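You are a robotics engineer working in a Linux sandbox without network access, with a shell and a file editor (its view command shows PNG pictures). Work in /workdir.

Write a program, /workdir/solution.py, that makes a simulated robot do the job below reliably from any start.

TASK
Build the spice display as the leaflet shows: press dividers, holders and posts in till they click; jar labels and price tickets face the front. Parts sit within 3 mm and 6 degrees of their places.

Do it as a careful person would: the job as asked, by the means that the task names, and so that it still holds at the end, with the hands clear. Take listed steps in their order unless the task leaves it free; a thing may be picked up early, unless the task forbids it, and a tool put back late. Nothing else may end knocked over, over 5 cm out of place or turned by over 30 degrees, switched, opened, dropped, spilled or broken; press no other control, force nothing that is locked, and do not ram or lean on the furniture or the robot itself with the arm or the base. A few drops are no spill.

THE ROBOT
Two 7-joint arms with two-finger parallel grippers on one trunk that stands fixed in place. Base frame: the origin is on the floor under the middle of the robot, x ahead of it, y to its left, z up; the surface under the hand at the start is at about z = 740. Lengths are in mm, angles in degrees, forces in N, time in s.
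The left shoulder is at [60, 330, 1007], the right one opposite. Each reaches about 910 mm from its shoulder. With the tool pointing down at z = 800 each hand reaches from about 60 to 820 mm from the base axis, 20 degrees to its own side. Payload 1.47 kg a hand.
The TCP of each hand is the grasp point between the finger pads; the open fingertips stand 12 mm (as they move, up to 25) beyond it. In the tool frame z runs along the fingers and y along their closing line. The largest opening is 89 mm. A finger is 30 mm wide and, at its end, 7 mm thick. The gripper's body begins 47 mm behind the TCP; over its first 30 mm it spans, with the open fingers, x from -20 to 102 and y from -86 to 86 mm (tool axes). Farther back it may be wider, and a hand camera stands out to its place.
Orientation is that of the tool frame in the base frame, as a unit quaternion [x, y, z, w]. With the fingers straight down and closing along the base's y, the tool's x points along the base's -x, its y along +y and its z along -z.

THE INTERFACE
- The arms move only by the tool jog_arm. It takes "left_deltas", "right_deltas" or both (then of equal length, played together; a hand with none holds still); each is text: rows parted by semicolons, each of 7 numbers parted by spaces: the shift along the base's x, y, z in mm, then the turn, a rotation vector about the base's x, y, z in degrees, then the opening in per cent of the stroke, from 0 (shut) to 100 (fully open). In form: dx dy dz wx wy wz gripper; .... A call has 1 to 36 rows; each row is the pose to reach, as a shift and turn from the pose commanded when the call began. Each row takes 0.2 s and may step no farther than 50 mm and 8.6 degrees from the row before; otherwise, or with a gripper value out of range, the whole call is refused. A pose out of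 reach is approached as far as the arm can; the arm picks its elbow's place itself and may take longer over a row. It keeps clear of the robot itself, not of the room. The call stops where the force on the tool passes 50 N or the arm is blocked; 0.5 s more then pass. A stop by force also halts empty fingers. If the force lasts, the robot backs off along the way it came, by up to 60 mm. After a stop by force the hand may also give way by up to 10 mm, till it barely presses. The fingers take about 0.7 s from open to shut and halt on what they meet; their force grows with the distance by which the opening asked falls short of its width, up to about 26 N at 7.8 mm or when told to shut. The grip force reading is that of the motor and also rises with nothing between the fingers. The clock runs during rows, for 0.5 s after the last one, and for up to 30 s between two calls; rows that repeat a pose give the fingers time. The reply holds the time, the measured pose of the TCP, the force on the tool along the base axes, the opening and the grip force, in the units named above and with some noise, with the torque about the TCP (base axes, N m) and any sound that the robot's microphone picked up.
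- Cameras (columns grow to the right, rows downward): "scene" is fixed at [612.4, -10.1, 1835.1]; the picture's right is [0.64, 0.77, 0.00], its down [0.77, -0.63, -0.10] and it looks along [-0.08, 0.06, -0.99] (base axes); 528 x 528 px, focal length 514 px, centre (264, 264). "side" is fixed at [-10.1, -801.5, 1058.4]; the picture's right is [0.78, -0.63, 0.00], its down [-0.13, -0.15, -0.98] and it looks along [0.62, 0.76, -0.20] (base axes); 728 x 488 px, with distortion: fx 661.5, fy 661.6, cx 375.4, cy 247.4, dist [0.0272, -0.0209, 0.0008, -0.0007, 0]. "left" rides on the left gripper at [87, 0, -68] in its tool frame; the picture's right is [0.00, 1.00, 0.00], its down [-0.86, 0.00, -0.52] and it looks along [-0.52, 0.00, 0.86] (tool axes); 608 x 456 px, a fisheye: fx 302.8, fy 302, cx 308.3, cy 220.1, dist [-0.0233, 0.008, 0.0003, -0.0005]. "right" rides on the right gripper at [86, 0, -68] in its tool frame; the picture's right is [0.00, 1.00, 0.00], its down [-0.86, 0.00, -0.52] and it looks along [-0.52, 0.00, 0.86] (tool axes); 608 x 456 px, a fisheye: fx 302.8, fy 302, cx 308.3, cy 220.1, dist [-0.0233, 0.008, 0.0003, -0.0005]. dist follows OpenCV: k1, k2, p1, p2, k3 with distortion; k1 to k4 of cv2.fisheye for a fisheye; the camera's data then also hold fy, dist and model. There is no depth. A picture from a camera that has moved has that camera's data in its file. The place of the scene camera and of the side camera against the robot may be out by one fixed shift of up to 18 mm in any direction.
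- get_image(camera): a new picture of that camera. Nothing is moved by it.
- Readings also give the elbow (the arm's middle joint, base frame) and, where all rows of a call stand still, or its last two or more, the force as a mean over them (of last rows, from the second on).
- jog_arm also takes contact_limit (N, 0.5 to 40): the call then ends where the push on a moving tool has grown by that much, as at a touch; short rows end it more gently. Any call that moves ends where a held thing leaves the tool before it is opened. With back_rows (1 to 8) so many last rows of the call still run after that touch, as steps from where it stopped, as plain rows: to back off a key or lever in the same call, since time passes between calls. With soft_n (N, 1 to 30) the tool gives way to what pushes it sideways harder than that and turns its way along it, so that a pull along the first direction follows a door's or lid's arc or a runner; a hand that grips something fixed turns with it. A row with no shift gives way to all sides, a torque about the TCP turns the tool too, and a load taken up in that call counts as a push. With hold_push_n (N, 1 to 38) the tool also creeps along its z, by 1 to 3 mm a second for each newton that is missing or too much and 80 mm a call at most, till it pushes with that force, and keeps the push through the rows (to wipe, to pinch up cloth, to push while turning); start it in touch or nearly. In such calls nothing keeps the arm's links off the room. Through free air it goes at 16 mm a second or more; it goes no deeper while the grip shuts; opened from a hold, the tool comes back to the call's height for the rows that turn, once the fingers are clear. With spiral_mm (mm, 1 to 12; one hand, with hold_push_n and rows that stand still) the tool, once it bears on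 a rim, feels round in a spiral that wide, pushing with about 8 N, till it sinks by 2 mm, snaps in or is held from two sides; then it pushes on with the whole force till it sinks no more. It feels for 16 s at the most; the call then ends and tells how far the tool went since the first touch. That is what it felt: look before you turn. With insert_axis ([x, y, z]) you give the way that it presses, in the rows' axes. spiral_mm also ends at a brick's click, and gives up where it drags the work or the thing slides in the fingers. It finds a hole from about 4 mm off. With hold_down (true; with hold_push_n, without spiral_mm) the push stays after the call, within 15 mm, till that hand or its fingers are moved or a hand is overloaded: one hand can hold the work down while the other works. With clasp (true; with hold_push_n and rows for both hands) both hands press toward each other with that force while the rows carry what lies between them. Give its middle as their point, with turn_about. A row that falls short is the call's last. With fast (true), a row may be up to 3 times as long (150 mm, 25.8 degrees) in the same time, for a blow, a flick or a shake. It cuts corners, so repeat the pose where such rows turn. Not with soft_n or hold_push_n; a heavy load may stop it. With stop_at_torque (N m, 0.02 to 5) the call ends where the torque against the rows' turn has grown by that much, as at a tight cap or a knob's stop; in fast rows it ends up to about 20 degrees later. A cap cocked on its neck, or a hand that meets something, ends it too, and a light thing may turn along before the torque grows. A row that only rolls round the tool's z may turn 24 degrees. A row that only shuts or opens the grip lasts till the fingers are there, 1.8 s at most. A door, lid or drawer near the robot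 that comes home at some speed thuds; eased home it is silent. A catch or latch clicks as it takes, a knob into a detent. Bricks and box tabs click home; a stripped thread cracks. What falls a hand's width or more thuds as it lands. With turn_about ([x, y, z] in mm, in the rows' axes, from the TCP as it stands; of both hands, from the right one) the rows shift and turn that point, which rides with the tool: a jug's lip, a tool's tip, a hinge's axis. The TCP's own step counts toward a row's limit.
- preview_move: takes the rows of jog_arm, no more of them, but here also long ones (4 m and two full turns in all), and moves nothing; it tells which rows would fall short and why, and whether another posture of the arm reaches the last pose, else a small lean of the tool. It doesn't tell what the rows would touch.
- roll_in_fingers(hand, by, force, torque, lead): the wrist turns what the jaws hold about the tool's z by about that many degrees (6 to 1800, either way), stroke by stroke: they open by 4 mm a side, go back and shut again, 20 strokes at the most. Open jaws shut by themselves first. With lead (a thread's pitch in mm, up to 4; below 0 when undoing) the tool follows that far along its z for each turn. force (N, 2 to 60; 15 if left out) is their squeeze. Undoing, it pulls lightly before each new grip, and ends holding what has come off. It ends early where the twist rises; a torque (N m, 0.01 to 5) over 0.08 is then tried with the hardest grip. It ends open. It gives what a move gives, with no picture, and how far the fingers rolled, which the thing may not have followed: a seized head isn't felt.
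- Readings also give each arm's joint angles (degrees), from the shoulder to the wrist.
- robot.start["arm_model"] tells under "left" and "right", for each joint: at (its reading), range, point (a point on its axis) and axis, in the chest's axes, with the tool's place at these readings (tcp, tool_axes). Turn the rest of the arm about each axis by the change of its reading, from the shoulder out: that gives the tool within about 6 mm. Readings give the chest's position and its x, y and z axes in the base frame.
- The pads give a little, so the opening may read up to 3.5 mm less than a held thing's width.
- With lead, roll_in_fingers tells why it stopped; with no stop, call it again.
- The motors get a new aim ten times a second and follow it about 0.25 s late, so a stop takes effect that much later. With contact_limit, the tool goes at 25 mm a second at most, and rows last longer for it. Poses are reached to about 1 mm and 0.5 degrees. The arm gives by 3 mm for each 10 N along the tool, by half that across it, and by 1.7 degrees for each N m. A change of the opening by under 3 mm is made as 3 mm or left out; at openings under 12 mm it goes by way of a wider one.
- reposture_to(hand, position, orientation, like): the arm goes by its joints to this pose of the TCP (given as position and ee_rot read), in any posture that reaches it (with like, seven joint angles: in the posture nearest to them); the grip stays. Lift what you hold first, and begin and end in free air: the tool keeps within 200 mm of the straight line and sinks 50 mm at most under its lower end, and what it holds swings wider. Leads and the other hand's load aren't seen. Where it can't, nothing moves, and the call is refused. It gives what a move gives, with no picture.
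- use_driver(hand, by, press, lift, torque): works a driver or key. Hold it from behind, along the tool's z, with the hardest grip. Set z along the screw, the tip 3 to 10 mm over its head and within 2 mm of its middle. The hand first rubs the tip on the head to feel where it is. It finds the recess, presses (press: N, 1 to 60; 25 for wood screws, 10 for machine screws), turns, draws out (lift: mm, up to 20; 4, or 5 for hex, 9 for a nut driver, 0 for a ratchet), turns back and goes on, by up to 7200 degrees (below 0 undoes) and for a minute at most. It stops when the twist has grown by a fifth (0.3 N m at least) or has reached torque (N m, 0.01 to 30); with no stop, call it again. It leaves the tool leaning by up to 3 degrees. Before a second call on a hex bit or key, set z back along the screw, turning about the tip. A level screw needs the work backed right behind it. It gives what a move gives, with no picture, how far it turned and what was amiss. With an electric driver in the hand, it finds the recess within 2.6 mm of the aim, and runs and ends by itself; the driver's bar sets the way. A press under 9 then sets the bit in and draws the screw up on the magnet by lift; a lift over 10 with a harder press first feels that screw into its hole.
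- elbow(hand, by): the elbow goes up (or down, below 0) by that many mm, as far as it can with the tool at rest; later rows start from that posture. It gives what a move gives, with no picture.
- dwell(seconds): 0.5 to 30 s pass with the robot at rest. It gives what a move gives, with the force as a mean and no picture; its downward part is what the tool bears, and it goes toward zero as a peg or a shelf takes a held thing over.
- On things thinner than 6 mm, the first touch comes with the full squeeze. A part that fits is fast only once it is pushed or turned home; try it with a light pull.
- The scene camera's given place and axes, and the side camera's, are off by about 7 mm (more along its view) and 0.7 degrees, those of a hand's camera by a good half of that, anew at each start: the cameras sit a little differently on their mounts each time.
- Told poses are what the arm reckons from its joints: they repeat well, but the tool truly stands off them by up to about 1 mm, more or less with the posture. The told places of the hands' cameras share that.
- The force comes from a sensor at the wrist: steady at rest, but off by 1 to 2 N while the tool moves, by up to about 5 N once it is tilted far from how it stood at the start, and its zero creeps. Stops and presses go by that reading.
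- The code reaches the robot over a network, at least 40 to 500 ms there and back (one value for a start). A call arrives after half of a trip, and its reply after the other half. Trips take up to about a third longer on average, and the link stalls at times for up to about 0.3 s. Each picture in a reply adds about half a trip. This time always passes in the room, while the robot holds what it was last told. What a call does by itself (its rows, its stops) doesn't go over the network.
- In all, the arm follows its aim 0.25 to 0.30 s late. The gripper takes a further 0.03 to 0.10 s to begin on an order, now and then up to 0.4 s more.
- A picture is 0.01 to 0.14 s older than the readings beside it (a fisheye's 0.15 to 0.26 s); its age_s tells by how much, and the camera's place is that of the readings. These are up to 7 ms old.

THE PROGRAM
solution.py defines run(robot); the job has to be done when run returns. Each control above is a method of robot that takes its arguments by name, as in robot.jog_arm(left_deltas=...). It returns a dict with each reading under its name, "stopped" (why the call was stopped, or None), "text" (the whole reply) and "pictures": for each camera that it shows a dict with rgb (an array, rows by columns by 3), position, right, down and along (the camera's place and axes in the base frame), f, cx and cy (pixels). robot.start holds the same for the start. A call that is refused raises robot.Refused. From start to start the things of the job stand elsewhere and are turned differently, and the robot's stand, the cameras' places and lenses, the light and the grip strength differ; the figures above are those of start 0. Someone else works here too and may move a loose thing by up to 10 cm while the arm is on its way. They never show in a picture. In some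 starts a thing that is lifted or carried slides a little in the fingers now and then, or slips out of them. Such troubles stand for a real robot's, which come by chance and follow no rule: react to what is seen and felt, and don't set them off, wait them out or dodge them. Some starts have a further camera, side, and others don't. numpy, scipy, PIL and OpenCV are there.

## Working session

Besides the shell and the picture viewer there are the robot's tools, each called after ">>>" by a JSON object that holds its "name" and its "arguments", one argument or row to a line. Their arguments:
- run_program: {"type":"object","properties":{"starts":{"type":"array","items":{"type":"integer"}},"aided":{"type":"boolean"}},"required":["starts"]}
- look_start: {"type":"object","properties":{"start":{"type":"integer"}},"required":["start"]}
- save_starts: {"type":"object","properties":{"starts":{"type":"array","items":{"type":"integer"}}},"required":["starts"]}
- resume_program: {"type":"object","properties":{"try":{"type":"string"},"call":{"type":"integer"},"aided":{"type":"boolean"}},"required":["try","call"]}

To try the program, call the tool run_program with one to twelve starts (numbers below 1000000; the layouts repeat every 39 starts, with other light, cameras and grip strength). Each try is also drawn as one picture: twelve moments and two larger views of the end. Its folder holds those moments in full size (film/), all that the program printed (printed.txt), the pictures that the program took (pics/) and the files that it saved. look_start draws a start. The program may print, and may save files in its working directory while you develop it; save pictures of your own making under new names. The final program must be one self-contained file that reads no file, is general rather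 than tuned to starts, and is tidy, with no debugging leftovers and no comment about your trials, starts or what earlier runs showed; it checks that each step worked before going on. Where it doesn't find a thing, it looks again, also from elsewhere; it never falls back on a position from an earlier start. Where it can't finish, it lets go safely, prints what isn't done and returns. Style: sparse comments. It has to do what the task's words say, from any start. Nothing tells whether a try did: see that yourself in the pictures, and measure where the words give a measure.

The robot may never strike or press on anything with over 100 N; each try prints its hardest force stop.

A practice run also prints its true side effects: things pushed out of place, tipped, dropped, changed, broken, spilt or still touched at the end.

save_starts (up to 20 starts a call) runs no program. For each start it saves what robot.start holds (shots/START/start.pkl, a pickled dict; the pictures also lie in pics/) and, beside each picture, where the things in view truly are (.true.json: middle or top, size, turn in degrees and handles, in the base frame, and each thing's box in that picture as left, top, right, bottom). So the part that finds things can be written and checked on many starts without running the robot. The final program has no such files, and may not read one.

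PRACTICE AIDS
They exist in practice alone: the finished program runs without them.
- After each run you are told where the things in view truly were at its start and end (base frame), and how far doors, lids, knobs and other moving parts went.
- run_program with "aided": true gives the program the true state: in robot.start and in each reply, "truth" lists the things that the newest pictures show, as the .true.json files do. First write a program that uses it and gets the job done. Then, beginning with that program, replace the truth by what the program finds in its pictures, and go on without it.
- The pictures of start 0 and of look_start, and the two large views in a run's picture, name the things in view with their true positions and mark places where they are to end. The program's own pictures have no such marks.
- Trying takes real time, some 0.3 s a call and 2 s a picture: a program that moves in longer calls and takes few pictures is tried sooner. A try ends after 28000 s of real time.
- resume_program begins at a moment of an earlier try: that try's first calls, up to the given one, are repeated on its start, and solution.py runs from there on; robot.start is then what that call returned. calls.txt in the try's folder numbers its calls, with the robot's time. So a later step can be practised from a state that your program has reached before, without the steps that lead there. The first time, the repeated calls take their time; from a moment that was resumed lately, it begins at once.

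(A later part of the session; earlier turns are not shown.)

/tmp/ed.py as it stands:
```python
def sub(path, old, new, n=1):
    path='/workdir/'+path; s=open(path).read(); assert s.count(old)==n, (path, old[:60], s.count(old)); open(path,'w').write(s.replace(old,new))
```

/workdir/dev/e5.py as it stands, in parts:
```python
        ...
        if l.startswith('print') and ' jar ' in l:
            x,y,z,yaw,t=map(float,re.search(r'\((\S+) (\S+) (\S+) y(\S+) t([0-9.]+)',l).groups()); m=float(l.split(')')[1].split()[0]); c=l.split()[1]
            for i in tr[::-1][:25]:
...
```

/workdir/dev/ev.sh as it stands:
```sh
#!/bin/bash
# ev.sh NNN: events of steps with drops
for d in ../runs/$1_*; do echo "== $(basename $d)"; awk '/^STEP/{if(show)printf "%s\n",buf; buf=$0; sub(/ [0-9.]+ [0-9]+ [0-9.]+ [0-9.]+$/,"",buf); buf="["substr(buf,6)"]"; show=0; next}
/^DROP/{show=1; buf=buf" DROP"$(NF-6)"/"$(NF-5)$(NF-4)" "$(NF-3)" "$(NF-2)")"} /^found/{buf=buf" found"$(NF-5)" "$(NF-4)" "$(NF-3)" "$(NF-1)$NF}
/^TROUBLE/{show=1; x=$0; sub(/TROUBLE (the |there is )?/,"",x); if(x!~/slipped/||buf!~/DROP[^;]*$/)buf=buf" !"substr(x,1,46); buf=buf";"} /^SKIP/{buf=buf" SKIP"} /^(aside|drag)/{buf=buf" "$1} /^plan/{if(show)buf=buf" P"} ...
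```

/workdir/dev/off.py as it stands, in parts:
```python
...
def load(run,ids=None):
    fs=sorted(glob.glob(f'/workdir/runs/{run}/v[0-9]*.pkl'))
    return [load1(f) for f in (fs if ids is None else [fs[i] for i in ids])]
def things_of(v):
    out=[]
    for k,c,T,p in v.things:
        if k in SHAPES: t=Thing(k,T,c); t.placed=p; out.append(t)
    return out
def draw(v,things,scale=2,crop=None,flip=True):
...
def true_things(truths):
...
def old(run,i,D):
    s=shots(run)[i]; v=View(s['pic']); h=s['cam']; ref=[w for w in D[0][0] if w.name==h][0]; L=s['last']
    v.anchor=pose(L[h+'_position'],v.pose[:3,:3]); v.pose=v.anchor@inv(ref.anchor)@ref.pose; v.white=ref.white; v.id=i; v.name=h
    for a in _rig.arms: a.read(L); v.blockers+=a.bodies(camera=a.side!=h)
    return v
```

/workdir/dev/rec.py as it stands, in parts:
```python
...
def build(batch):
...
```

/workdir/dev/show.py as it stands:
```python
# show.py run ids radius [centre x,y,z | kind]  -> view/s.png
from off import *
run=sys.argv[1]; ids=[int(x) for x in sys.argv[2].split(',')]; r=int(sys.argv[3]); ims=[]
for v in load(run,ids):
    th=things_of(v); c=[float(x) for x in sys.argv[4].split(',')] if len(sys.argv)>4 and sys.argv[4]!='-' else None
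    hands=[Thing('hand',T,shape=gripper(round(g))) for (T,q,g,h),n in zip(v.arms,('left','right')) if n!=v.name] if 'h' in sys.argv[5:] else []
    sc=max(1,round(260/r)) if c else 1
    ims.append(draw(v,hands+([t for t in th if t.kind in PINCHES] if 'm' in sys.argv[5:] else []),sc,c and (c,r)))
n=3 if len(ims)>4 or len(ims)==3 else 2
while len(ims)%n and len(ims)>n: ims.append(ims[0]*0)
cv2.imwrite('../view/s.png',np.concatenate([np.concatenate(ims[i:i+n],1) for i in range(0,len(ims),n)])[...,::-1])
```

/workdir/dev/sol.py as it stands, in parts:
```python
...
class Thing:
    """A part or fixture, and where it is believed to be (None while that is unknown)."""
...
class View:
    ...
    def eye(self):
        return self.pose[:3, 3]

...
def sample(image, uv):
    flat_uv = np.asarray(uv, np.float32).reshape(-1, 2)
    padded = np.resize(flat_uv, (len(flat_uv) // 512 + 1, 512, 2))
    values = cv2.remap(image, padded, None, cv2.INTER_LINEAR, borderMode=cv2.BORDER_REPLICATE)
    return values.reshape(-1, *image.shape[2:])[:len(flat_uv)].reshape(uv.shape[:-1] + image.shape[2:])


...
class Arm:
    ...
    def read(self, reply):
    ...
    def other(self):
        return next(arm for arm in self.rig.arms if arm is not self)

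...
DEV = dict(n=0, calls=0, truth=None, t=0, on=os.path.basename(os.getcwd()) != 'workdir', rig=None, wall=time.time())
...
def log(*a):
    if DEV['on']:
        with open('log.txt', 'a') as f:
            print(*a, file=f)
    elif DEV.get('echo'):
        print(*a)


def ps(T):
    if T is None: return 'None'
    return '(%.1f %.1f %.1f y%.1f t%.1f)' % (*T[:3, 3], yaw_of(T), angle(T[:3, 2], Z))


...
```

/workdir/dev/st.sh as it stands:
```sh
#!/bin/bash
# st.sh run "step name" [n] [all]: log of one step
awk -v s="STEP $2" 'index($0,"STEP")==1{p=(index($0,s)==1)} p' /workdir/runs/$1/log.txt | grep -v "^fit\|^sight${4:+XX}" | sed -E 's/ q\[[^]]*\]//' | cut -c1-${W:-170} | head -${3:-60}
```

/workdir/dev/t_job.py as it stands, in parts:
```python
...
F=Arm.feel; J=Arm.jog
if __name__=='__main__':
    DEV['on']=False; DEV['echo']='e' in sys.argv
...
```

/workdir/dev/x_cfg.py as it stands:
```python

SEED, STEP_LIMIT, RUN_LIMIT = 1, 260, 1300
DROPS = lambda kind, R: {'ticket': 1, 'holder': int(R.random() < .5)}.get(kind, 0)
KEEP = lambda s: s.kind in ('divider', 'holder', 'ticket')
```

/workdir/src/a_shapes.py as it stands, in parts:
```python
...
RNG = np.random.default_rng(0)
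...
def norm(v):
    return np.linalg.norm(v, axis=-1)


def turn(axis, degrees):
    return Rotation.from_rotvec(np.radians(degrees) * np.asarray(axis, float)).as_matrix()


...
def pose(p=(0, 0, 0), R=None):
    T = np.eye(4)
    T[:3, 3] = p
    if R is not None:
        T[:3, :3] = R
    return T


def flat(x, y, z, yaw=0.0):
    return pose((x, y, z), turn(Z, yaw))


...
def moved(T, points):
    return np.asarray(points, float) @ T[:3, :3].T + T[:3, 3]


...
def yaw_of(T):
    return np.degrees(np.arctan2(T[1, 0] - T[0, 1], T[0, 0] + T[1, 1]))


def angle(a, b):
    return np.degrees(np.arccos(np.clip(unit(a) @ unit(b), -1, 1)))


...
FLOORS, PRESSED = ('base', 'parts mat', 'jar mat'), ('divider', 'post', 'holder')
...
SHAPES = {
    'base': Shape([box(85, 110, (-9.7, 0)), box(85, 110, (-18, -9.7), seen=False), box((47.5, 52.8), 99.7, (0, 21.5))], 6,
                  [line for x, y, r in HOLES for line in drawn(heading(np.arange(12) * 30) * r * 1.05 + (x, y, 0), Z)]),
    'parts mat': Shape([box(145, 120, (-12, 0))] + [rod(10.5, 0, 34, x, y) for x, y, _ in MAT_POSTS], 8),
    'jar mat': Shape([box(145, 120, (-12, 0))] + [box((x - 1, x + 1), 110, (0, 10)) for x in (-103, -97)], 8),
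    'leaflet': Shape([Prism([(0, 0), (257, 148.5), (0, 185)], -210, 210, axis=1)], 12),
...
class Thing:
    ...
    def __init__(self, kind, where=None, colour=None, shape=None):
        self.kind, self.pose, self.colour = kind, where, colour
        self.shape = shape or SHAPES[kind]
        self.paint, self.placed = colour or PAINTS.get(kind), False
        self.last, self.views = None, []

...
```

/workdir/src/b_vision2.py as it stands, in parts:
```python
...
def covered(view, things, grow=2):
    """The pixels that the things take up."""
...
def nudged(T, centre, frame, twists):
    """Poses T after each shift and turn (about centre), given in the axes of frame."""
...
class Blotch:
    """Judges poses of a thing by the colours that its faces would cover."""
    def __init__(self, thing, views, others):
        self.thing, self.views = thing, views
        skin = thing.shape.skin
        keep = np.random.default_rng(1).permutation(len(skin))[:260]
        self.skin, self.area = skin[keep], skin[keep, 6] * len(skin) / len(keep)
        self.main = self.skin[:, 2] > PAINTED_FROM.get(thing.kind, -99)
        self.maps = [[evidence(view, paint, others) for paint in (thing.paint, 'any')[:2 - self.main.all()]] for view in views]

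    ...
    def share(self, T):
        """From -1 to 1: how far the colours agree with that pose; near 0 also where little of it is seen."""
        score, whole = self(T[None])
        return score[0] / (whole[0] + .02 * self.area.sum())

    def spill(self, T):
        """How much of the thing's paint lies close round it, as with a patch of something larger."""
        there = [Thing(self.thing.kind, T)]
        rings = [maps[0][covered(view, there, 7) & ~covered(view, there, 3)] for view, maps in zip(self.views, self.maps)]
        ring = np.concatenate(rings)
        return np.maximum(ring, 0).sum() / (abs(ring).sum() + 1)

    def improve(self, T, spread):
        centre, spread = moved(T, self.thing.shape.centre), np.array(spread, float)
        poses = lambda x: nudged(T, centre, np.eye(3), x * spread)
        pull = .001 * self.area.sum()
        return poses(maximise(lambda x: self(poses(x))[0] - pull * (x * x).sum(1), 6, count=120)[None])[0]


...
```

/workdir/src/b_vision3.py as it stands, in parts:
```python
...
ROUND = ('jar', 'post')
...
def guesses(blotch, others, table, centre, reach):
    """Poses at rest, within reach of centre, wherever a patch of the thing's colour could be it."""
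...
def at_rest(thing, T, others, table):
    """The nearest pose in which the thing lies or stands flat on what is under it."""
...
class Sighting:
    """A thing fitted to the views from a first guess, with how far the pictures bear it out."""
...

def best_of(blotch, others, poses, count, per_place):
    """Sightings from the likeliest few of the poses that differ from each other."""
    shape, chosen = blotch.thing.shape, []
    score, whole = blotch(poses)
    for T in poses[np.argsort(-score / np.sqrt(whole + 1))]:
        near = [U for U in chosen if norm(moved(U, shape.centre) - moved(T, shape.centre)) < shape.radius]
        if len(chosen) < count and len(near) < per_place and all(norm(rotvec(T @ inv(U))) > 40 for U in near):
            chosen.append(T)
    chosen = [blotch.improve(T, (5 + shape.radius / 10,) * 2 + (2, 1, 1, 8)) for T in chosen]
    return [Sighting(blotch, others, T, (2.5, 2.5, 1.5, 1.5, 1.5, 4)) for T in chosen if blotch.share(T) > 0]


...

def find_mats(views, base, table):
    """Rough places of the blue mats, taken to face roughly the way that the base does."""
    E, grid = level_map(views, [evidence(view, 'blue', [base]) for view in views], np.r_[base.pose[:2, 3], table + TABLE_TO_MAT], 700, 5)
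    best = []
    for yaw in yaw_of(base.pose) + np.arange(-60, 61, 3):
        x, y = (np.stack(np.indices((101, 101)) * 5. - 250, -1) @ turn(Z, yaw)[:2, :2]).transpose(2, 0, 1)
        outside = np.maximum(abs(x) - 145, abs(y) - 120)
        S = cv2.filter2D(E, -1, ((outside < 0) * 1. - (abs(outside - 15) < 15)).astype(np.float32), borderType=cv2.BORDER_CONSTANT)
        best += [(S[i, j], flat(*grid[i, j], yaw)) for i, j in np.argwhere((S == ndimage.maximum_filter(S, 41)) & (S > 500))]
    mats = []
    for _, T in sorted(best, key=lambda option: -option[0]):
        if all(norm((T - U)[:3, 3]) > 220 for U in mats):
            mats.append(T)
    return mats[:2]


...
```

```bash
cd /workdir/dev; ./st.sh 015_start11 "holder 1" 48 x | tail -38 | cut -c1-150; cat > tr.py <<'EOF'
# tr.py run id kind: truth at a view
from off import *
v=load(sys.argv[1],[int(sys.argv[2])])[0]
for t in v.truth:
    if sys.argv[3] in t['name']: print({k:t[k] for k in t if k not in('box','size')})
EOF
```

```text
  #116 t317 jog l (613.2 -57.0 788.4 y90 t0) F[ 0.1 -0.6 -0.5] g20.7 7  
  #117 t319 jog l (613.2 -57.0 788.6 y90 t0) F[ 0.  -0.5 -0.3] g9.2   
  #118 t320 jog l (613.2 -57.4 803.2 y90 t0) F[-0.4 -0.3 -0.9] g8.9 25  
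  #119 t326 jog l (547.9 217.2 813.6 y90 t0) F[-0.3 -0.6 -0.7] g8.9   
DROP holder 24 25 (547.8 217.3 778.0 y-0.2 t0.1)
  #120 t328 jog l (547.9 217.4 813.3 y90 t0) F[ 0.  -0.4 -0.4] g22.9   
TROUBLE the holder slipped out of the fingers
  #121 t329 jog l (547.9 217.4 813.3 y90 t0) F[-0.4 -0.5 -0.6] g25.9   
  #122 t332 jog l (548.3 217.1 853.7 y90 t0) F[-0.1 -0.3 -0.3] g25.9 15  
  #123 t335 jog l (564.2 222.2 948.2 y15 t15) F[-0.2 -0.4 -0.5] g25.9   
  #124 view 30 left eye [ 499.  205. 1034.]
  #125 t337 rep l (564.4 221.7 948.4 y15 t15) F[-0.1 -0.1 -0.2] g25.9   
  #126 t343 jog l (553.5 260.2 941.8 y177 t22) F[ 0.1 -0.6 -0.4] g25.9   
  #127 t346 jog l (548.1 281.5 937.7 y-90 t10) F[-0.4 -0.1 -0.8] g25.9   
  #128 view 31 left eye [548. 378. 987.]
sight holder (558.1 217.9 765.1 y-0.9 t90.6) 0.56 1159.71 0.61 0.18725485 0.74
sight holder (548.2 221.4 766.6 y-0.7 t1.0) 0.77 1067.31 0.65 0.27124745 0.91
sight holder (653.0 127.3 763.2 y-59.9 t90.1) 0.42 439.63 0.42 0.081357054 0.55
sight holder (642.4 210.9 782.6 y103.9 t89.6) 0.43 471.2 0.51 0.1851478 0.55
sight holder (648.8 141.1 765.9 y118.4 t0.4) 0.44 748.38 0.46 0.17050509 0.54
sight holder (558.1 217.9 764.8 y-0.6 t90.3) 0.56 1159.5 0.61 0.21185978 0.73
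sight holder (551.0 221.2 781.6 y-171.5 t179.8) 0.59 724.61 0.73 0.29560018 0.76
sight holder (552.1 224.6 781.8 y-15.6 t89.6) 0.49 649.98 0.65 0.29164135 0.62
sight holder (554.3 211.1 784.5 y-160.0 t89.2) 0.52 742.19 0.41 0.30796134 0.52
sight holder (539.7 224.6 765.0 y177.6 t90.3) 0.52 1106.26 0.67 0.09636385 0.79
sight holder (539.5 223.2 782.1 y54.3 t90.4) 0.47 672.6 0.55 0.11422526 0.65
sight holder (548.0 221.4 767.0 y-0.3 t1.2) 0.78 1024.57 0.65 0.27233815 0.93
sight holder (548.0 221.4 767.1 y-0.3 t1.3) 0.78 1024.58 0.65 0.27233815 0.93
sight holder (548.4 221.3 766.3 y-0.3 t0.0) 0.77 987.73 0.65 0.2988336 0.9
found holder (548.4 221.3 766.3 y-0.3 t0.0) 0.9
plan holder (548.4 221.3 766.3 y-0.3 t0.0) 0.09 left (548.4 221.3 796.3 y90 t0) 35 left (548.2 217.6 788.8 y90 t0) 25
  #129 t351 jog l (548.0 281.3 937.7 y-90 t10) F[-0.2 -0.1 -0.7] g34.8   
  #130 t356 jog l (548.9 226.6 848.0 y105 t3) F[-0.2 -0.4 -0.1] g34.8   
  #131 t358 jog l (547.6 221.1 839.6 y90 t0) F[-0.3 -0.4 -0.5] g34.8   
  #132 view 32 left eye [547. 135. 906.]
sight holder (548.4 221.9 766.3 y-0.4 t0.0) 0.76 747.69 0.27 0.5569896 0.54
sight holder (540.7 228.6 778.7 y-162.4 t179.4) 0.6 518.13 0.63 0.15813641 0.79
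sight holder (552.9 215.4 785.1 y-46.8 t90.1) 0.47 855.22 0.46 0.15551046 0.59
```

```bash
cd /workdir/dev; python3 tr.py 015_start11 31 holder; python3 show.py 015_start11 30,31,32,33 60 548,220,775; cp ../view/s.png ../view/a.png; grep -n "DROP\|view" ../runs/015_start16/log.txt | grep -A4 DROP | cut -c1-70 | head -30
```

```text
{'name': 'ticket holder', 'centre': [548.0, 221.0, 772.0], 'yaw': -90.0, 'tilt': 0, 'foot_top_z': [758.0, 785.0]}
{'name': 'ticket holder', 'centre': [613.0, -140.0, 758.0], 'yaw': -90.0, 'tilt': 0, 'foot_top_z': [744.0, 772.0]}
495:DROP holder 25 27 (498.8 69.2 781.8 y0.2 t0.1)
501:  #135 view 32 right eye [ 450.   65. 1038.]
503:  #137 view 33 left eye [ 494.  289. 1077.]
536:  #142 view 34 right eye [503. -92. 992.]
567:  #145 view 35 left eye [297.  66. 962.]
--
1290:DROP red ticket 8 18 (451.9 196.4 815.5 y1.9 t0.3)
1296:  #271 view 67 left eye [ 406.  180. 1041.]
1299:  #274 view 68 left eye [448. 359. 995.]
1326:  #277 view 69 left eye [455.  34. 995.]
1356:  #279 view 70 left eye [252. 192. 962.]
--
1489:DROP yellow ticket 23 23 (499.1 10.3 790.2 y-0.2 t0.3)
1495:  #318 view 80 left eye [ 451.    6. 1041.]
1498:  #321 view 81 left eye [494. 173. 995.]
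1529:  #324 view 82 left eye [ 504. -152.  995.]
1549:  #326 view 83 left eye [298.   7. 963.]
--
2038:DROP green ticket 9 23 (448.6 237.2 815.6 y2.4 t0.3)
2044:  #417 view 109 left eye [ 403.  221. 1041.]
2047:  #420 view 110 left eye [445. 399. 994.]
2083:  #424 view 111 left eye [ 421.  220. 1041.]
2086:  #427 view 112 left eye [462. 400. 995.]
```

View /workdir/view/a.png

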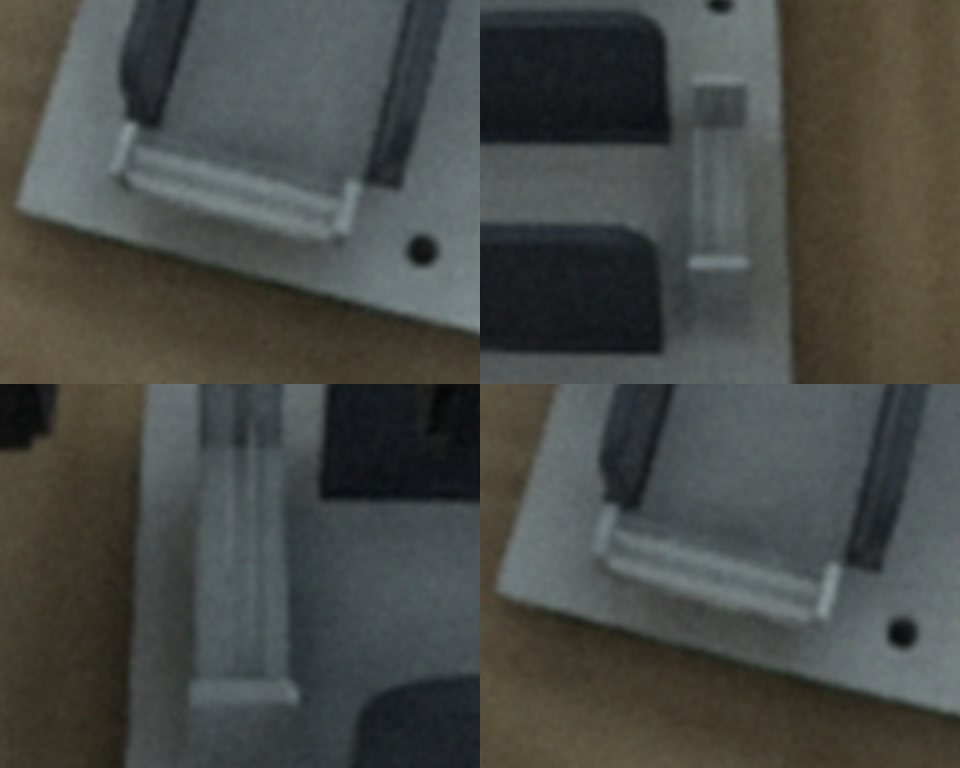

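```bash
cd /workdir/dev; cat > mz.py <<'EOF'
# mz.py radius run:ids:x,y,z ... -> view/s.png, one row per case
from off import *
r=int(sys.argv[1]); rows=[]
for a in sys.argv[2:]:
    run,ids,c=a.split(':'); c=[float(x) for x in c.split(',')]
    ims=[cv2.resize(draw(v,[],3,(c,r)),(320,256),interpolation=cv2.INTER_AREA) for v in load(run,[int(i) for i in ids.split(',')])]
    rows.append(np.concatenate(ims+[ims[0]*0]*(4-len(ims)),1))
cv2.imwrite('../view/s.png',np.clip(np.concatenate(rows)[...,::-1]*1.35,0,255))
EOF
python3 tr.py 015_start16 34 holder; python3 tr.py 015_start16 81 "yellow pr"; grep -A12 "DROP" ../runs/015_start8/log.txt | grep "DROP\|view" | cut -c1-60 | head -8; grep -A12 "slipped" ../runs/015_start23/log.txt | grep "DROP\|view" | cut -c1-60 | head -4
python3 mz.py 60 015_start16:32,33,34,35:505,50,775 015_start16:80,81,82,83:499,10,780 015_start16:109,110,111,112:448,234,760
```

```text
{'name': 'ticket holder', 'centre': [563.0, -208.0, 758.0], 'yaw': -90.0, 'tilt': 0, 'foot_top_z': [744.0, 772.0]}
{'name': 'ticket holder', 'centre': [497.0, 69.0, 772.0], 'yaw': -90.0, 'tilt': 4, 'foot_top_z': [758.0, 786.0]}
{'name': 'yellow price ticket', 'centre': [498.0, 11.0, 787.0], 'yaw': -90.0, 'tilt': 24, 'foot_top_z': [762.0, 813.0]}
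DROP red ticket 18 18 (448.4 167.6 790.2 y-0.2 t0.2)
  #197 view 45 left eye [ 401.  170. 1035.]
  #200 view 46 left eye [450. 328. 988.]
DROP yellow ticket 21 23 (448.6 109.1 797.0 y0.2 t0.0)
  #287 view 74 left eye [ 400.  112. 1035.]
  #290 view 75 left eye [450. 268. 989.]
DROP green ticket 1 23 (397.7 410.9 771.4 y0.0 t0.2)
  #378 view 103 left eye [ 353.  426. 1035.]
  #199 view 44 right eye [ 389. -131. 1116.]
  #201 view 45 left eye [452. 179. 959.]
  #216 view 47 left eye [ 412.  185. 1039.]
  #219 view 48 left eye [459. 360. 992.][ WARN:0@0.840] global loadsave.cpp:1063 imwrite_ Unsupported depth image for selected encoder is fallbacked to CV_8U.
```

View /workdir/view/s.png

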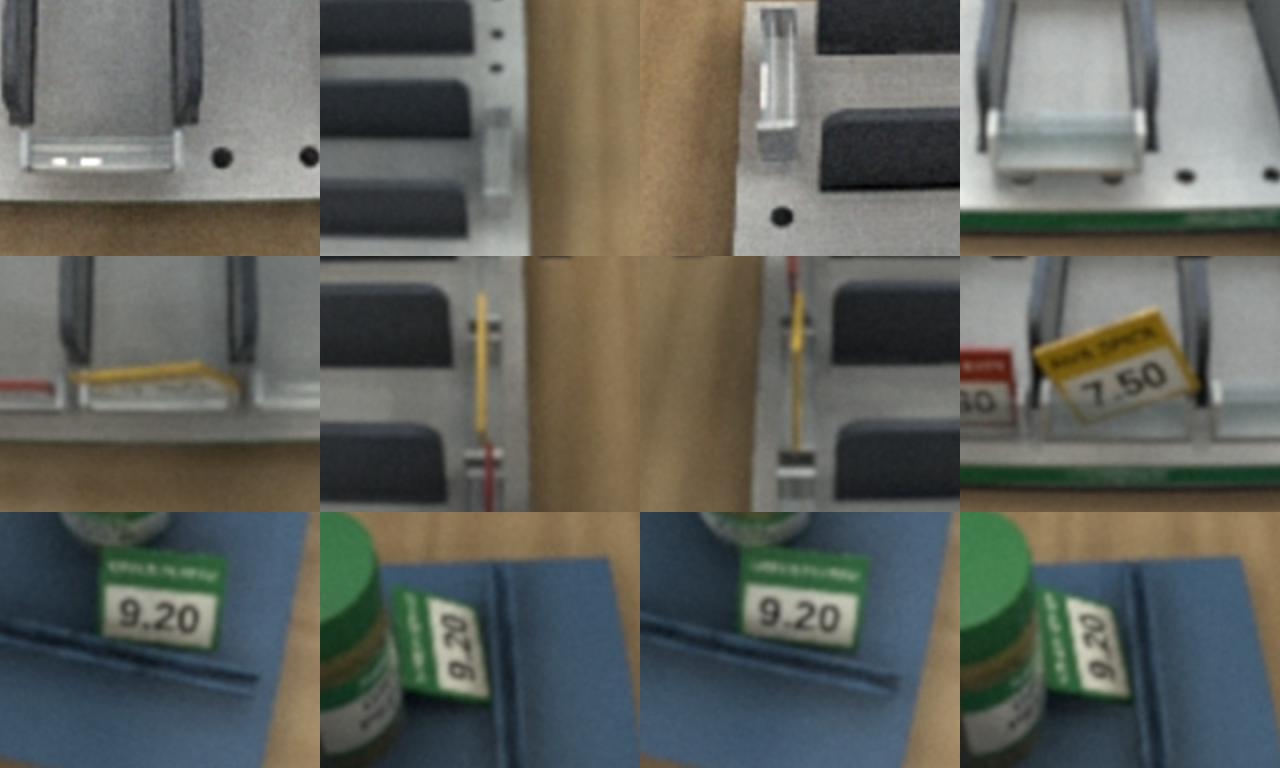

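```bash
cd /workdir/dev; for a in "015_start5" "015_start11" "015_start23"; do echo == $a; ./st.sh $a "green ticket" 400 | grep -B2 -A3 " 2.5 " | cut -c1-130 | head -30; done; ./st.sh 015_start23 "holder 3" 60 | grep -B3 -A1 "slipped" | cut -c1-130;  python3 mz.py 60 015_start23:47,48:470,48,755 015_start8:45,46,47,48:448,167,780 2>/dev/null
```

```text
== 015_start5
  #312 view 73 left eye [584.  46. 865.]
  #313 t863 jog l (497.6 48.4 765.0 y178 t0) F[ 0.3 -0.6 -0.2] g70.5 7  
  #314 t865 jog l (498.0 48.6 758.7 y178 t0) F[ 0.1 -0.3  0.1] g70.5 2.5 row 8 (left hand): touch 
  #315 t868 jog l (501.0 47.5 766.2 y178 t0) F[-0.2  0.5 11.5] g0.0   
  #316 t870 jog l (501.0 47.8 766.1 y178 t0) F[ 0.  -0.4 -0.1] g69.9   
  #317 t872 jog l (494.3 48.7 783.9 y178 t0) F[ 0.2 -0.2 -0.3] g69.9   
--
  #338 view 80 left eye [594.  47. 866.]
  #339 t933 jog l (507.2 50.5 764.4 y178 t0) F[-0.2 -0.5 -0.4] g69.9 7  
  #340 t935 jog l (507.4 50.1 758.8 y178 t0) F[-0.1 -0.5  0.2] g69.9 2.5 row 8 (left hand): touch 
  #341 t938 jog l (509.1 49.4 764.5 y178 t0) F[-0.8  1.6 10.2] g2.0   
  #342 t940 jog l (508.9 49.6 764.9 y178 t0) F[ 0.  -0.3 -0.2] g70.5   
  #343 t942 jog l (505.3 50.6 784.9 y178 t0) F[-0.3 -0.2 -0.2] g70.5   
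--
  #354 t975 jog l (507.5 61.6 790.6 y177 t0) F[-0.3 -0.5 -0.2] g70.5   
  #355 t977 jog l (507.8 62.5 764.7 y177 t0) F[-0.2 -0.1 -0.2] g70.5 7  
  #356 t980 jog l (507.9 61.9 758.7 y177 t0) F[-0.4 -0.1  0.4] g70.5 2.5 row 8 (left hand): touch 
  #357 t982 jog l (509.5 61.6 763.9 y177 t0) F[-1.9  0.3  9.3] g44.1   
  #358 t984 jog l (507.4 62.3 772.1 y177 t0) F[ 0.  -0.3 -0.2] g44.1 25  
  #359 t989 jog l (440.2 21.1 891.3 y-90 t45) F[ 0.1 -2.4  0.7] g44.1   
== 015_start11
  #410 t1124 jog l (489.5 37.2 790.7 y-147 t0) F[-0.9 -0.4  0. ] g69.6   
  #411 t1126 jog l (489.8 37.0 765.2 y-147 t0) F[-0.9 -0.4 -0.5] g69.6 7  
  #412 t1128 jog l (489.5 36.7 759.1 y-147 t0) F[-0.8 -0.3  0.2] g69.6 2.5 row 8 (left hand): touch 
  #413 t1130 jog l (490.5 36.0 764.1 y-147 t0) F[-2.   1.3  8.9] g44.0   
  #414 t1131 jog l (489.5 37.4 773.3 y-147 t0) F[-0.7 -0.2 -0.3] g44.0 25  
  #415 t1135 jog l (439.8 19.8 891.7 y-90 t45) F[-0.9  0.1 -0.4] g44.0   
== 015_start23
  #305 t852 jog r (494.4 -47.1 809.6 y-90 t0) F[-0.4 -0.1  0.4] g62.1   
  #306 t854 jog r (494.9 -47.4 782.5 y-90 t0) F[-0.1 -0.1  0.3] g62.1 7  
  #307 t856 jog r (494.6 -47.6 779.0 y-90 t0) F[-0.8  0.   0.8] g62.1 2.5 row 7 (right hand): touch 
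  #308 t857 jog r (497.1 -47.4 782.8 y-90 t1) F[ 1.  -0.3  6.3] g36.0   
  #309 t859 jog r (494.9 -47.3 793.2 y-90 t0) F[ 0.   0.1 -0.1] g36.0 25  
  #310 t864 jog r (436.8 -334.1 796.0 y-90 t0) F[-0.5  0.2  0.4] g36.0   
--
  #383 t1055 jog r (418.3 -325.3 863.6 y154 t10) F[-0.4 -0.1 -0.2] g0.0   
  #384 t1057 jog r (438.2 -334.9 797.9 y-180 t0) F[ 0.  -0.2  0.1] g0.0   
  #385 t1061 jog r (438.0 -334.6 778.6 y-180 t0) F[-0.2  0.   0.7] g0.0 2.5 row 16 (right hand): touch 
  #386 t1065 jog r (405.8 -303.1 776.6 y-180 t0) F[-0.5 -1.   1.2] g0.0 4  
SKIP green ticket dev step limit
  #387 t1069 jog r (468.5 -368.7 1015.0 y-180 t0) F[-0.2 -0.1  0.2] g0.0   
  #193 t504 jog r (439.1 -30.5 922.5 y90 t45) F[ 0.7 -0.8  0.7] g68.0   
  #194 t508 jog r (500.2 -400.3 1017.3 y-180 t0) F[-0.3  0.4  0.2] g68.0   
  #195 t510 jog l (454.7 -5.5 883.3 y148 t42) F[ 0.5  0.2 -0.3] g0.0  row 5 (left hand): the held thing left the tool heard: thud
TROUBLE the holder slipped out of the fingers
  #196 t511 jog l (454.9 -5.3 883.4 y148 t42) F[ 0.6  0.5 -0.1] g24.8   
```

View /workdir/view/s.png

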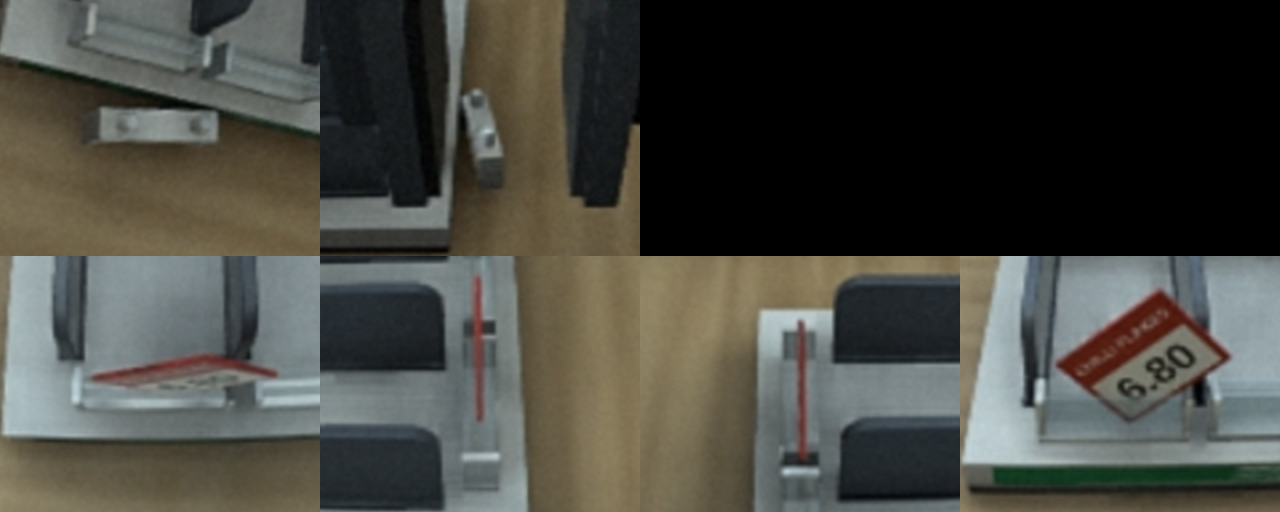

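```bash
cd /workdir
python3 - <<'EOF'
import sys; sys.path.insert(0,'/tmp')
from ed import sub
s=open('/workdir/src/b_vision3.py').read()
a=s.index('def best_of('); b=s.index('def find_mats(')
new='''def tumbled(shape, others, table, seed, count=3000):
    """Random poses round the seed, half of them turned much as it is, let down onto or a little into what is under them."""
    centre = moved(seed, shape.centre)
    cell = lambda points: (points[..., :2] - centre[:2]) / 2 + 150
    tops = np.full((300, 300), table, np.float32)
    solids = [moved(t.pose, prism.corners) for t in others if t.kind != 'leaflet' for prism in t.shape.prisms]
    for corners in sorted(solids, key=lambda corners: corners[:, 2].max()):
        cv2.fillConvexPoly(tops, cv2.convexHull(np.int32(cell(corners))), corners[:, 2].max())
    scatter = lambda lo, hi: RNG.standard_normal((count, 3)) * RNG.uniform(lo, hi, (count, 1))
    twists = np.c_[scatter(1, 12 + shape.radius / 4), scatter(0, 25)]
    twists[::2, 3:] = Rotation.random(count // 2, RNG).as_rotvec(degrees=True)
    poses = nudged(seed, centre, np.eye(3), twists)
    points = RNG.permutation(shape.points)[:150] @ poses[:, :3, :3].transpose(0, 2, 1) + poses[:, None, :3, 3]
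    poses[:, 2, 3] -= (points[..., 2] - sample(tops, cell(points))).min(1) + RNG.uniform(-18, 18, count).clip(0)
    return poses


def best_of(blotch, others, poses, count, per_place, tilt=1):
    """Sightings from the likeliest few of the poses that differ from each other."""
    shape, chosen, is_round = blotch.thing.shape, [], blotch.thing.kind in ROUND
    score, whole = blotch(poses)
    for T in poses[np.argsort(-score / np.sqrt(whole + 1))[:600]]:
        near = [U for U in chosen if norm(moved(U, shape.centre) - moved(T, shape.centre)) < shape.radius]
        alike = any(T[:3, 2] @ U[:3, 2] > .8 and (is_round or abs(T[:3, 0] @ U[:3, 0]) > .8) for U in near)
        if len(chosen) < count and len(near) < per_place and not alike:
            chosen.append(T)
    chosen = [blotch.improve(T, (5 + shape.radius / 10,) * 2 + (2 + tilt / 4, tilt, tilt, 8)) for T in chosen]
    spread = (2.5, 2.5, 1.3 + tilt / 8, 1.2 + tilt / 3, 1.2 + tilt / 3, 4)
    return [Sighting(blotch, others, T, spread) for T in chosen if blotch.share(T) > 0]


def search(thing, views, others, table, centre, reach):
    """The best sighting of the thing within reach of centre, or None."""
    blotch, shape, found = Blotch(thing, views, others), thing.shape, []
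    best = lambda: max(found, key=lambda sighting: sighting.worth)
    for count, per_place in ((5, 2), (6, 6)):
        if len(poses := guesses(blotch, others, table, centre, reach)):
            found += best_of(blotch, others, poses, count, per_place)
        if found:
            centre, reach = moved(best().pose, shape.centre), shape.radius * .6
    if len(views) > 2 and (thing.hints or found and best().worth < 1):
        found += [Sighting(blotch, others, T, (3, 3, 3, 3, 3, 3)) for T in thing.hints[:-1]]
        for seed in thing.hints[-1:] + ([best().pose] if found else []):
            found += best_of(blotch, others, tumbled(shape, others, table, seed), 5, 4, tilt=9)
    if not found:
        return None
    wide = 3 + shape.radius / 15
    for _ in range(2):
        found.append(Sighting(blotch, others, best().pose, (wide, wide, 3, 4, 4, 4)))
    if thing.kind in PRESSED:
        flip = pose(shape.hi[2] * Z, turn(Y, 180))
        found += [Sighting(blotch, others, best().pose @ flip @ pose(h * Z), (2, 2, 2, 2, 2, 2)) for h in (0, shape.lo[2])]
    resting = Sighting(blotch, others, at_rest(thing, best().pose, others, table), (2, 2, .3, .3, .3, 3))
    return resting if resting.worth > best().worth - .07 else best()


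'''
open('/workdir/src/b_vision3.py','w').write(s[:a]+new+s[b:])
sub('src/a_shapes.py','self.last, self.views = None, []','self.last, self.hints, self.views = None, [], []')
sub('src/b_vision2.py','''        rings = [maps[0][covered(view, there, 7) & ~covered(view, there, 3)] for view, maps in zip(self.views, self.maps)]
''','''        rings = [maps[0][covered(view, there, 7) & ~covered(view, there, 3) & ~covered(view, self.alike)]
                 for view, maps in zip(self.views, self.maps)]
''')
sub('src/b_vision2.py','''        self.thing, self.views = thing, views
''','''        self.thing, self.views = thing, views
        self.alike = [t for t in others if t.kind == 'base' and thing.paint in ('pale', 'any')]
''')
EOF
cat > dev/s1.py <<'EOF'
# search harness on recorded drops: s1.py "glob" [kind] [start] [v]
from off import *
import glob,os,re,time
def drops(pattern):
    for d in sorted(glob.glob('../runs/'+pattern)):
        run=os.path.basename(d); L=open(d+'/log.txt').read().split('\n')
        for i,l in enumerate(L):
            if l.startswith('TROUBLE') and 'slipped' in l:
                name=re.search(r'the (.*) slipped',l).group(1); kind=name.split()[-1]; ids=[]
                for x in L[i+1:]:
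                    if x.startswith(('found','TROUBLE','SKIP','STEP')) or len(ids)==4: break
                    if ' view ' in x: ids.append(int(x.split()[2]))
                if not ids: continue
                before=[int(x.split()[2]) for x in L[:i] if ' view ' in x][-1]
                tool=next(x for x in L[i::-1] if ' jog ' in x); side='lr'.index(tool.split()[3])
                yield run,name,kind,ids,before,side,tool,L[i-2]
def case(run,name,kind,ids,before,side,tool,drop):
    V=load(run,ids); w=load(run,[before])[0]; th=things_of(V[0]); old=things_of(w); colour=name.split()[0] if ' ' in name else None
    k=next(i for i,t in enumerate(th) if t.pose is None and (t.kind,t.colour)==(kind,colour)); part=th[k]
    others=[t for t in th if t.pose is not None]
    x,y,z,yaw=[float(a) for a in re.search(r'\((\S+) (\S+) (\S+) y(\S+) ',tool).groups()]
    T0=w.arms[side][0]; d=np.array([x,y,z])-T0[:3,3]
    if drop.startswith('DROP'):
        x,y,z,yaw=[float(a) for a in re.search(r'\((\S+) (\S+) (\S+) y(\S+) ',drop).groups()]; held=flat(x,y,z,yaw)
    else: held=flat(x,y,z-SHAPES[kind].hi[2]-12,yaw_of(old[k].pose))
    part.hints=[old[k].pose,held]; part.last=moved(held,part.shape.centre)
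    tt=[t for t in true_things([v.truth for v in V]) if (t.kind,t.colour)==(kind,colour) and all(norm(t.mid-o.centre)>4 for o in others)]
    return V,part,others,(min(tt,key=lambda t:norm(t.mid-part.last)) if tt else None)
if __name__=='__main__':
    ims=[]
    for c in drops(sys.argv[1]):
        if len(sys.argv)>2 and c[2] not in sys.argv[2] and sys.argv[2]!='-': continue
        V,part,others,tt=case(*c); t0=time.process_time(); DEV['echo']='v' in sys.argv
        f=search(part,V,others,V[0].table,np.r_[part.last[:2],760],220)
        s='%s %s %s cpu%.0f '%(c[0].replace('_start','/'),c[1],c[3],time.process_time()-t0)
        if f:
            m=moved(f.pose,part.shape.centre); s+='%s w%.2f(m%.2f s%.2f)'%(ps(f.pose),f.worth,f.met,f.share)
            if tt: e=norm(m-tt.mid); dt=angle(f.pose[:3,2],Z)-tt.tilt; s+=' err %.1f/%.0f %s'%(e,dt,'BAD true %s t%d'%(tt.mid,tt.tilt) if e>3 or abs(dt)>6 and not(part.kind in('ticket','sign') and abs(dt+2*tt.tilt-180)<6) else '')
        print(s,flush=True)
EOF
python3 dev/build.py; cd dev; (python3 s1.py "015_*" holder > /tmp/a.txt; python3 s1.py "01[34]_*" >> /tmp/a.txt) 2>&1 & (cd /workdir/dev; python3 s1.py "015_*" ticket > /tmp/b.txt 2>&1); wait; cat /tmp/a.txt /tmp/b.txt
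```

```text
2189 lines
015/11 holder [30, 31] cpu4 (548.4 221.3 766.3 y-0.3 t0.0) w1.08(m0.77 s0.65) err 0.7/0 
015/11 holder [60, 61] cpu4 (489.8 164.0 746.7 y171.8 t90.0) w1.17(m0.72 s0.92) err 81.8/90 BAD true [548. 221. 772.] t0
015/14 holder [35, 36, 37] cpu10 (625.9 -115.8 757.5 y-165.2 t104.1) w1.15(m0.71 s0.92)
015/14 holder [56, 57, 58, 59] cpu14 (339.9 292.0 759.5 y168.5 t180.0) w0.25(m0.26 s0.52) err 975.8/90 BAD true [617. 855.   6.] t90
015/16 holder [32, 33, 34, 35] cpu14 (501.4 68.5 763.2 y0.7 t90.0) w0.91(m0.54 s0.77) err 9.0/86 BAD true [497.  69. 772.] t4
015/23 holder [44, 45] cpu3 (470.8 48.0 747.1 y9.1 t0.0) w0.87(m0.55 s0.69)
013/10 yellow ticket [60, 61, 62, 63] cpu9 (497.1 440.0 751.2 y-1.8 t0.0) w0.91(m0.75 s0.36) err 1.7/0 
013/10 red jar [101, 102] cpu4 (598.3 440.2 751.2 y6.1 t0.0) w1.24(m0.84 s0.82) err 1.2/0 
013/21 divider [29, 30] cpu3 (559.8 138.9 758.9 y-179.6 t0.9) w1.23(m0.84 s0.86) err 1.2/1 
013/3 divider [22, 23] cpu3 (517.5 -162.1 752.4 y-0.1 t0.4) w1.13(m0.78 s0.72) err 1.0/0 
013/3 post [42, 43] cpu2 (685.8 -21.0 761.9 y9.7 t0.1) w1.06(m0.74 s0.71)
013/3 sign [134, 135] cpu2 (663.4 -240.8 750.7 y-0.1 t0.1) w1.25(m0.83 s0.85) err 1.4/0 
014/24 post [37, 38, 39, 40] cpu10 (633.3 -60.3 764.2 y-87.9 t90.0) w1.14(m0.75 s0.81)
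014/25 yellow jar [87, 88] cpu3 (700.5 179.2 752.7 y3.1 t0.1) w1.24(m0.89 s0.72) err 0.8/0 
015/11 red ticket [73, 74, 75, 76] cpu9 (508.4 347.3 752.9 y-0.3 t0.0) w1.10(m0.79 s0.66) err 0.9/0 
015/11 yellow ticket [88, 89, 90, 91] cpu8 (498.2 539.9 752.9 y0.9 t0.1) w1.00(m0.81 s0.41) err 0.7/0 
015/11 green ticket [100, 101] cpu2 (501.9 45.3 741.9 y33.5 t89.9) w1.23(m0.83 s0.89) err 1.5/-0 
015/14 red ticket [85, 86, 87, 88] cpu9 (518.0 215.4 739.7 y1.2 t0.0) w1.02(m0.79 s0.51) err 0.7/0 
015/14 yellow ticket [104, 105, 106, 107] cpu7 (549.9 59.0 760.3 y-180.0 t1.1) w1.01(m0.76 s0.55) err 2.0/1 
015/14 green ticket [109, 110] cpu2 (498.5 362.3 751.6 y0.8 t0.1) w1.00(m0.75 s0.60) err 0.8/0 
015/16 red ticket [67, 68, 69, 70] cpu10 (451.4 196.7 751.5 y2.0 t0.0) w1.09(m0.78 s0.65) err 0.9/0 
015/16 yellow ticket [80, 81, 82, 83] cpu11 (506.0 6.4 769.1 y9.3 t22.6) w0.80(m0.57 s0.49) err 4.3/-1 BAD true [498.  11. 787.] t24
015/16 green ticket [109, 110] cpu2 (442.1 232.2 752.4 y-168.6 t90.0) w0.93(m0.63 s0.81) err 10.9/33 BAD true [462. 237. 763.] t57
015/23 red ticket [47, 48] cpu1 (279.8 204.2 740.6 y44.7 t90.0) w0.91(m0.67 s0.60) err 193.2/90 BAD true [458. 197. 770.] t0
015/23 yellow ticket [58, 59, 60, 61] cpu9 (503.2 10.6 759.7 y-0.8 t6.4) w0.91(m0.71 s0.45) err 4.5/6 BAD true [498.   9. 780.] t0
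015/23 green ticket [63, 64] cpu2 (512.1 -47.4 758.6 y-0.1 t90.0) w1.26(m0.91 s0.80) err 0.6/0 
015/5 red ticket [42, 43, 44, 45] cpu8 (508.3 197.0 752.5 y-1.1 t0.1) w1.13(m0.82 s0.67) err 1.0/0 
015/5 yellow ticket [53, 54, 55, 56] cpu9 (498.4 389.2 752.5 y0.4 t0.0) w0.93(m0.79 s0.34) err 0.9/0 
015/5 green ticket [64, 65, 66, 67] cpu8 (483.8 48.4 741.4 y178.0 t90.0) w1.34(m0.91 s0.90) err 0.6/-0 
015/8 red ticket [45, 46, 47, 48] cpu8 (448.5 154.2 770.3 y-179.5 t40.3) w1.01(m0.77 s0.58) err 9.2/-2 BAD true [449. 159. 790.] t42
015/8 yellow ticket [74, 75, 76, 77] cpu8 (446.1 93.0 781.0 y2.8 t63.5) w0.86(m0.64 s0.49) err 1.5/0 
015/8 green ticket [103, 104, 105, 106] cpu8 (398.5 410.2 751.9 y-0.2 t0.1) w1.12(m0.79 s0.72) err 0.6/0 
```

```bash
cd /workdir/dev; cat > s2.py <<'EOF'
# s2.py run firstid [x,y,z,rx,ry,rz ...]: list sightings of one drop case, draw best (and given) poses
from s1 import *
import sol
c=next(c for c in drops(sys.argv[1]) if c[3][0]==int(sys.argv[2])); V,part,others,tt=case(*c); S=[]
init=Sighting.__init__
def rec(self,*a): init(self,*a); S.append(self)
Sighting.__init__=rec
f=search(part,V,others,V[0].table,np.r_[part.last[:2],760],220)
show=lambda s:'%s c%s w%.2f m%.2f s%.2f sp%.2f L%.0f'%(ps(s.pose),moved(s.pose,part.shape.centre).round(1),s.worth,s.met,s.share,s.spill,s.length)
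for s in sorted(S,key=lambda s:-s.worth)[:4]: print(S.index(s),show(s))
if tt: print('true',tt.mid,tt.tilt,yaw_of(tt.pose))
P=[f.pose]
for a in sys.argv[3:]:
    a=[float(x) for x in a.split(',')]; T=pose(a[:3],turn(a[3:],1))@pose(-part.shape.centre); s=Sighting(Blotch(part,V,others),others,T,(2,2,2,2,2,2)); print('given',show(s)); P.append(s.pose)
r=int(25+part.shape.radius*.8)
rows=[np.concatenate([cv2.resize(draw(v,[Thing(part.kind,T)],4,(moved(f.pose,part.shape.centre),r)),(320,256),interpolation=cv2.INTER_AREA) for v in V],1) for T in P]
cv2.imwrite('../view/s.png',np.concatenate(rows)[...,::-1])
EOF
python3 s2.py 015_start16 32 497,69,772,0,0,0; cp ../view/s.png ../view/a.png; python3 s2.py 015_start16 80 498,11,787,24,0,0; cp ../view/s.png ../view/b.png; python3 s2.py 015_start23 58 498,9,780,0,0,0;  python3 -c "
import cv2,numpy as np
cv2.imwrite('../view/s.png',np.concatenate([cv2.imread('../view/%s.png'%n) for n in 'ab']))"
```

```text
20 (501.6 68.7 763.3 y-0.8 t92.5) c[495.4  68.7 763.1] w0.93 m0.55 s0.76 sp0.00 L2135
21 (501.7 68.8 763.3 y-1.3 t93.7) c[495.5  68.8 762.9] w0.93 m0.55 s0.76 sp0.00 L2104
5 (504.3 68.5 764.8 y-0.8 t90.3) c[498.1  68.5 764.7] w0.92 m0.52 s0.81 sp0.00 L2152
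24 (501.4 68.6 763.2 y0.6 t90.0) c[495.2  68.5 763.2] w0.91 m0.54 s0.77 sp0.00 L2198
true [497.  69. 772.] 4 0.0
given (497.4 69.1 765.3 y-0.1 t0.9) c[497.3  69.1 771.5] w0.98 m0.63 s0.71 sp0.00 L1967
14 (505.2 9.3 769.1 y-168.9 t19.2) c[501.2  13.6 785.9] w0.79 m0.52 s0.59 sp0.00 L791
19 (505.5 8.4 769.1 y-168.7 t20.3) c[501.4  13.  785.8] w0.78 m0.51 s0.57 sp0.00 L797
20 (505.6 8.2 769.1 y-168.8 t20.5) c[501.5  12.9 785.8] w0.78 m0.52 s0.56 sp0.00 L797
9 (501.9 -1.6 772.4 y-7.3 t32.2) c[500.1   7.7 787.5] w0.78 m0.56 s0.47 sp0.00 L814
true [498.  11. 787.] 24 0.0
given (498.0 17.6 770.3 y-0.3 t23.9) c[498.1  10.4 786.6] w0.60 m0.57 s0.15 sp0.04 L876
20 (503.1 8.0 759.8 y-0.8 t6.4) c[501.2   8.2 777.4] w0.92 m0.72 s0.43 sp0.00 L733
9 (503.2 13.1 759.8 y-1.0 t6.3) c[501.3  13.2 777.5] w0.91 m0.70 s0.45 sp0.00 L738
19 (503.2 13.0 759.7 y-0.9 t6.4) c[501.3  13.2 777.4] w0.90 m0.70 s0.45 sp0.00 L733
6 (499.9 16.6 759.6 y-1.0 t0.9) c[499.6  16.7 777.4] w0.88 m0.68 s0.45 sp0.00 L694
true [498.   9. 780.] 0 0.0
given (498.6 8.2 761.0 y-0.1 t0.4) c[498.7   8.2 778.8] w0.93 m0.73 s0.42 sp0.00 L798
```

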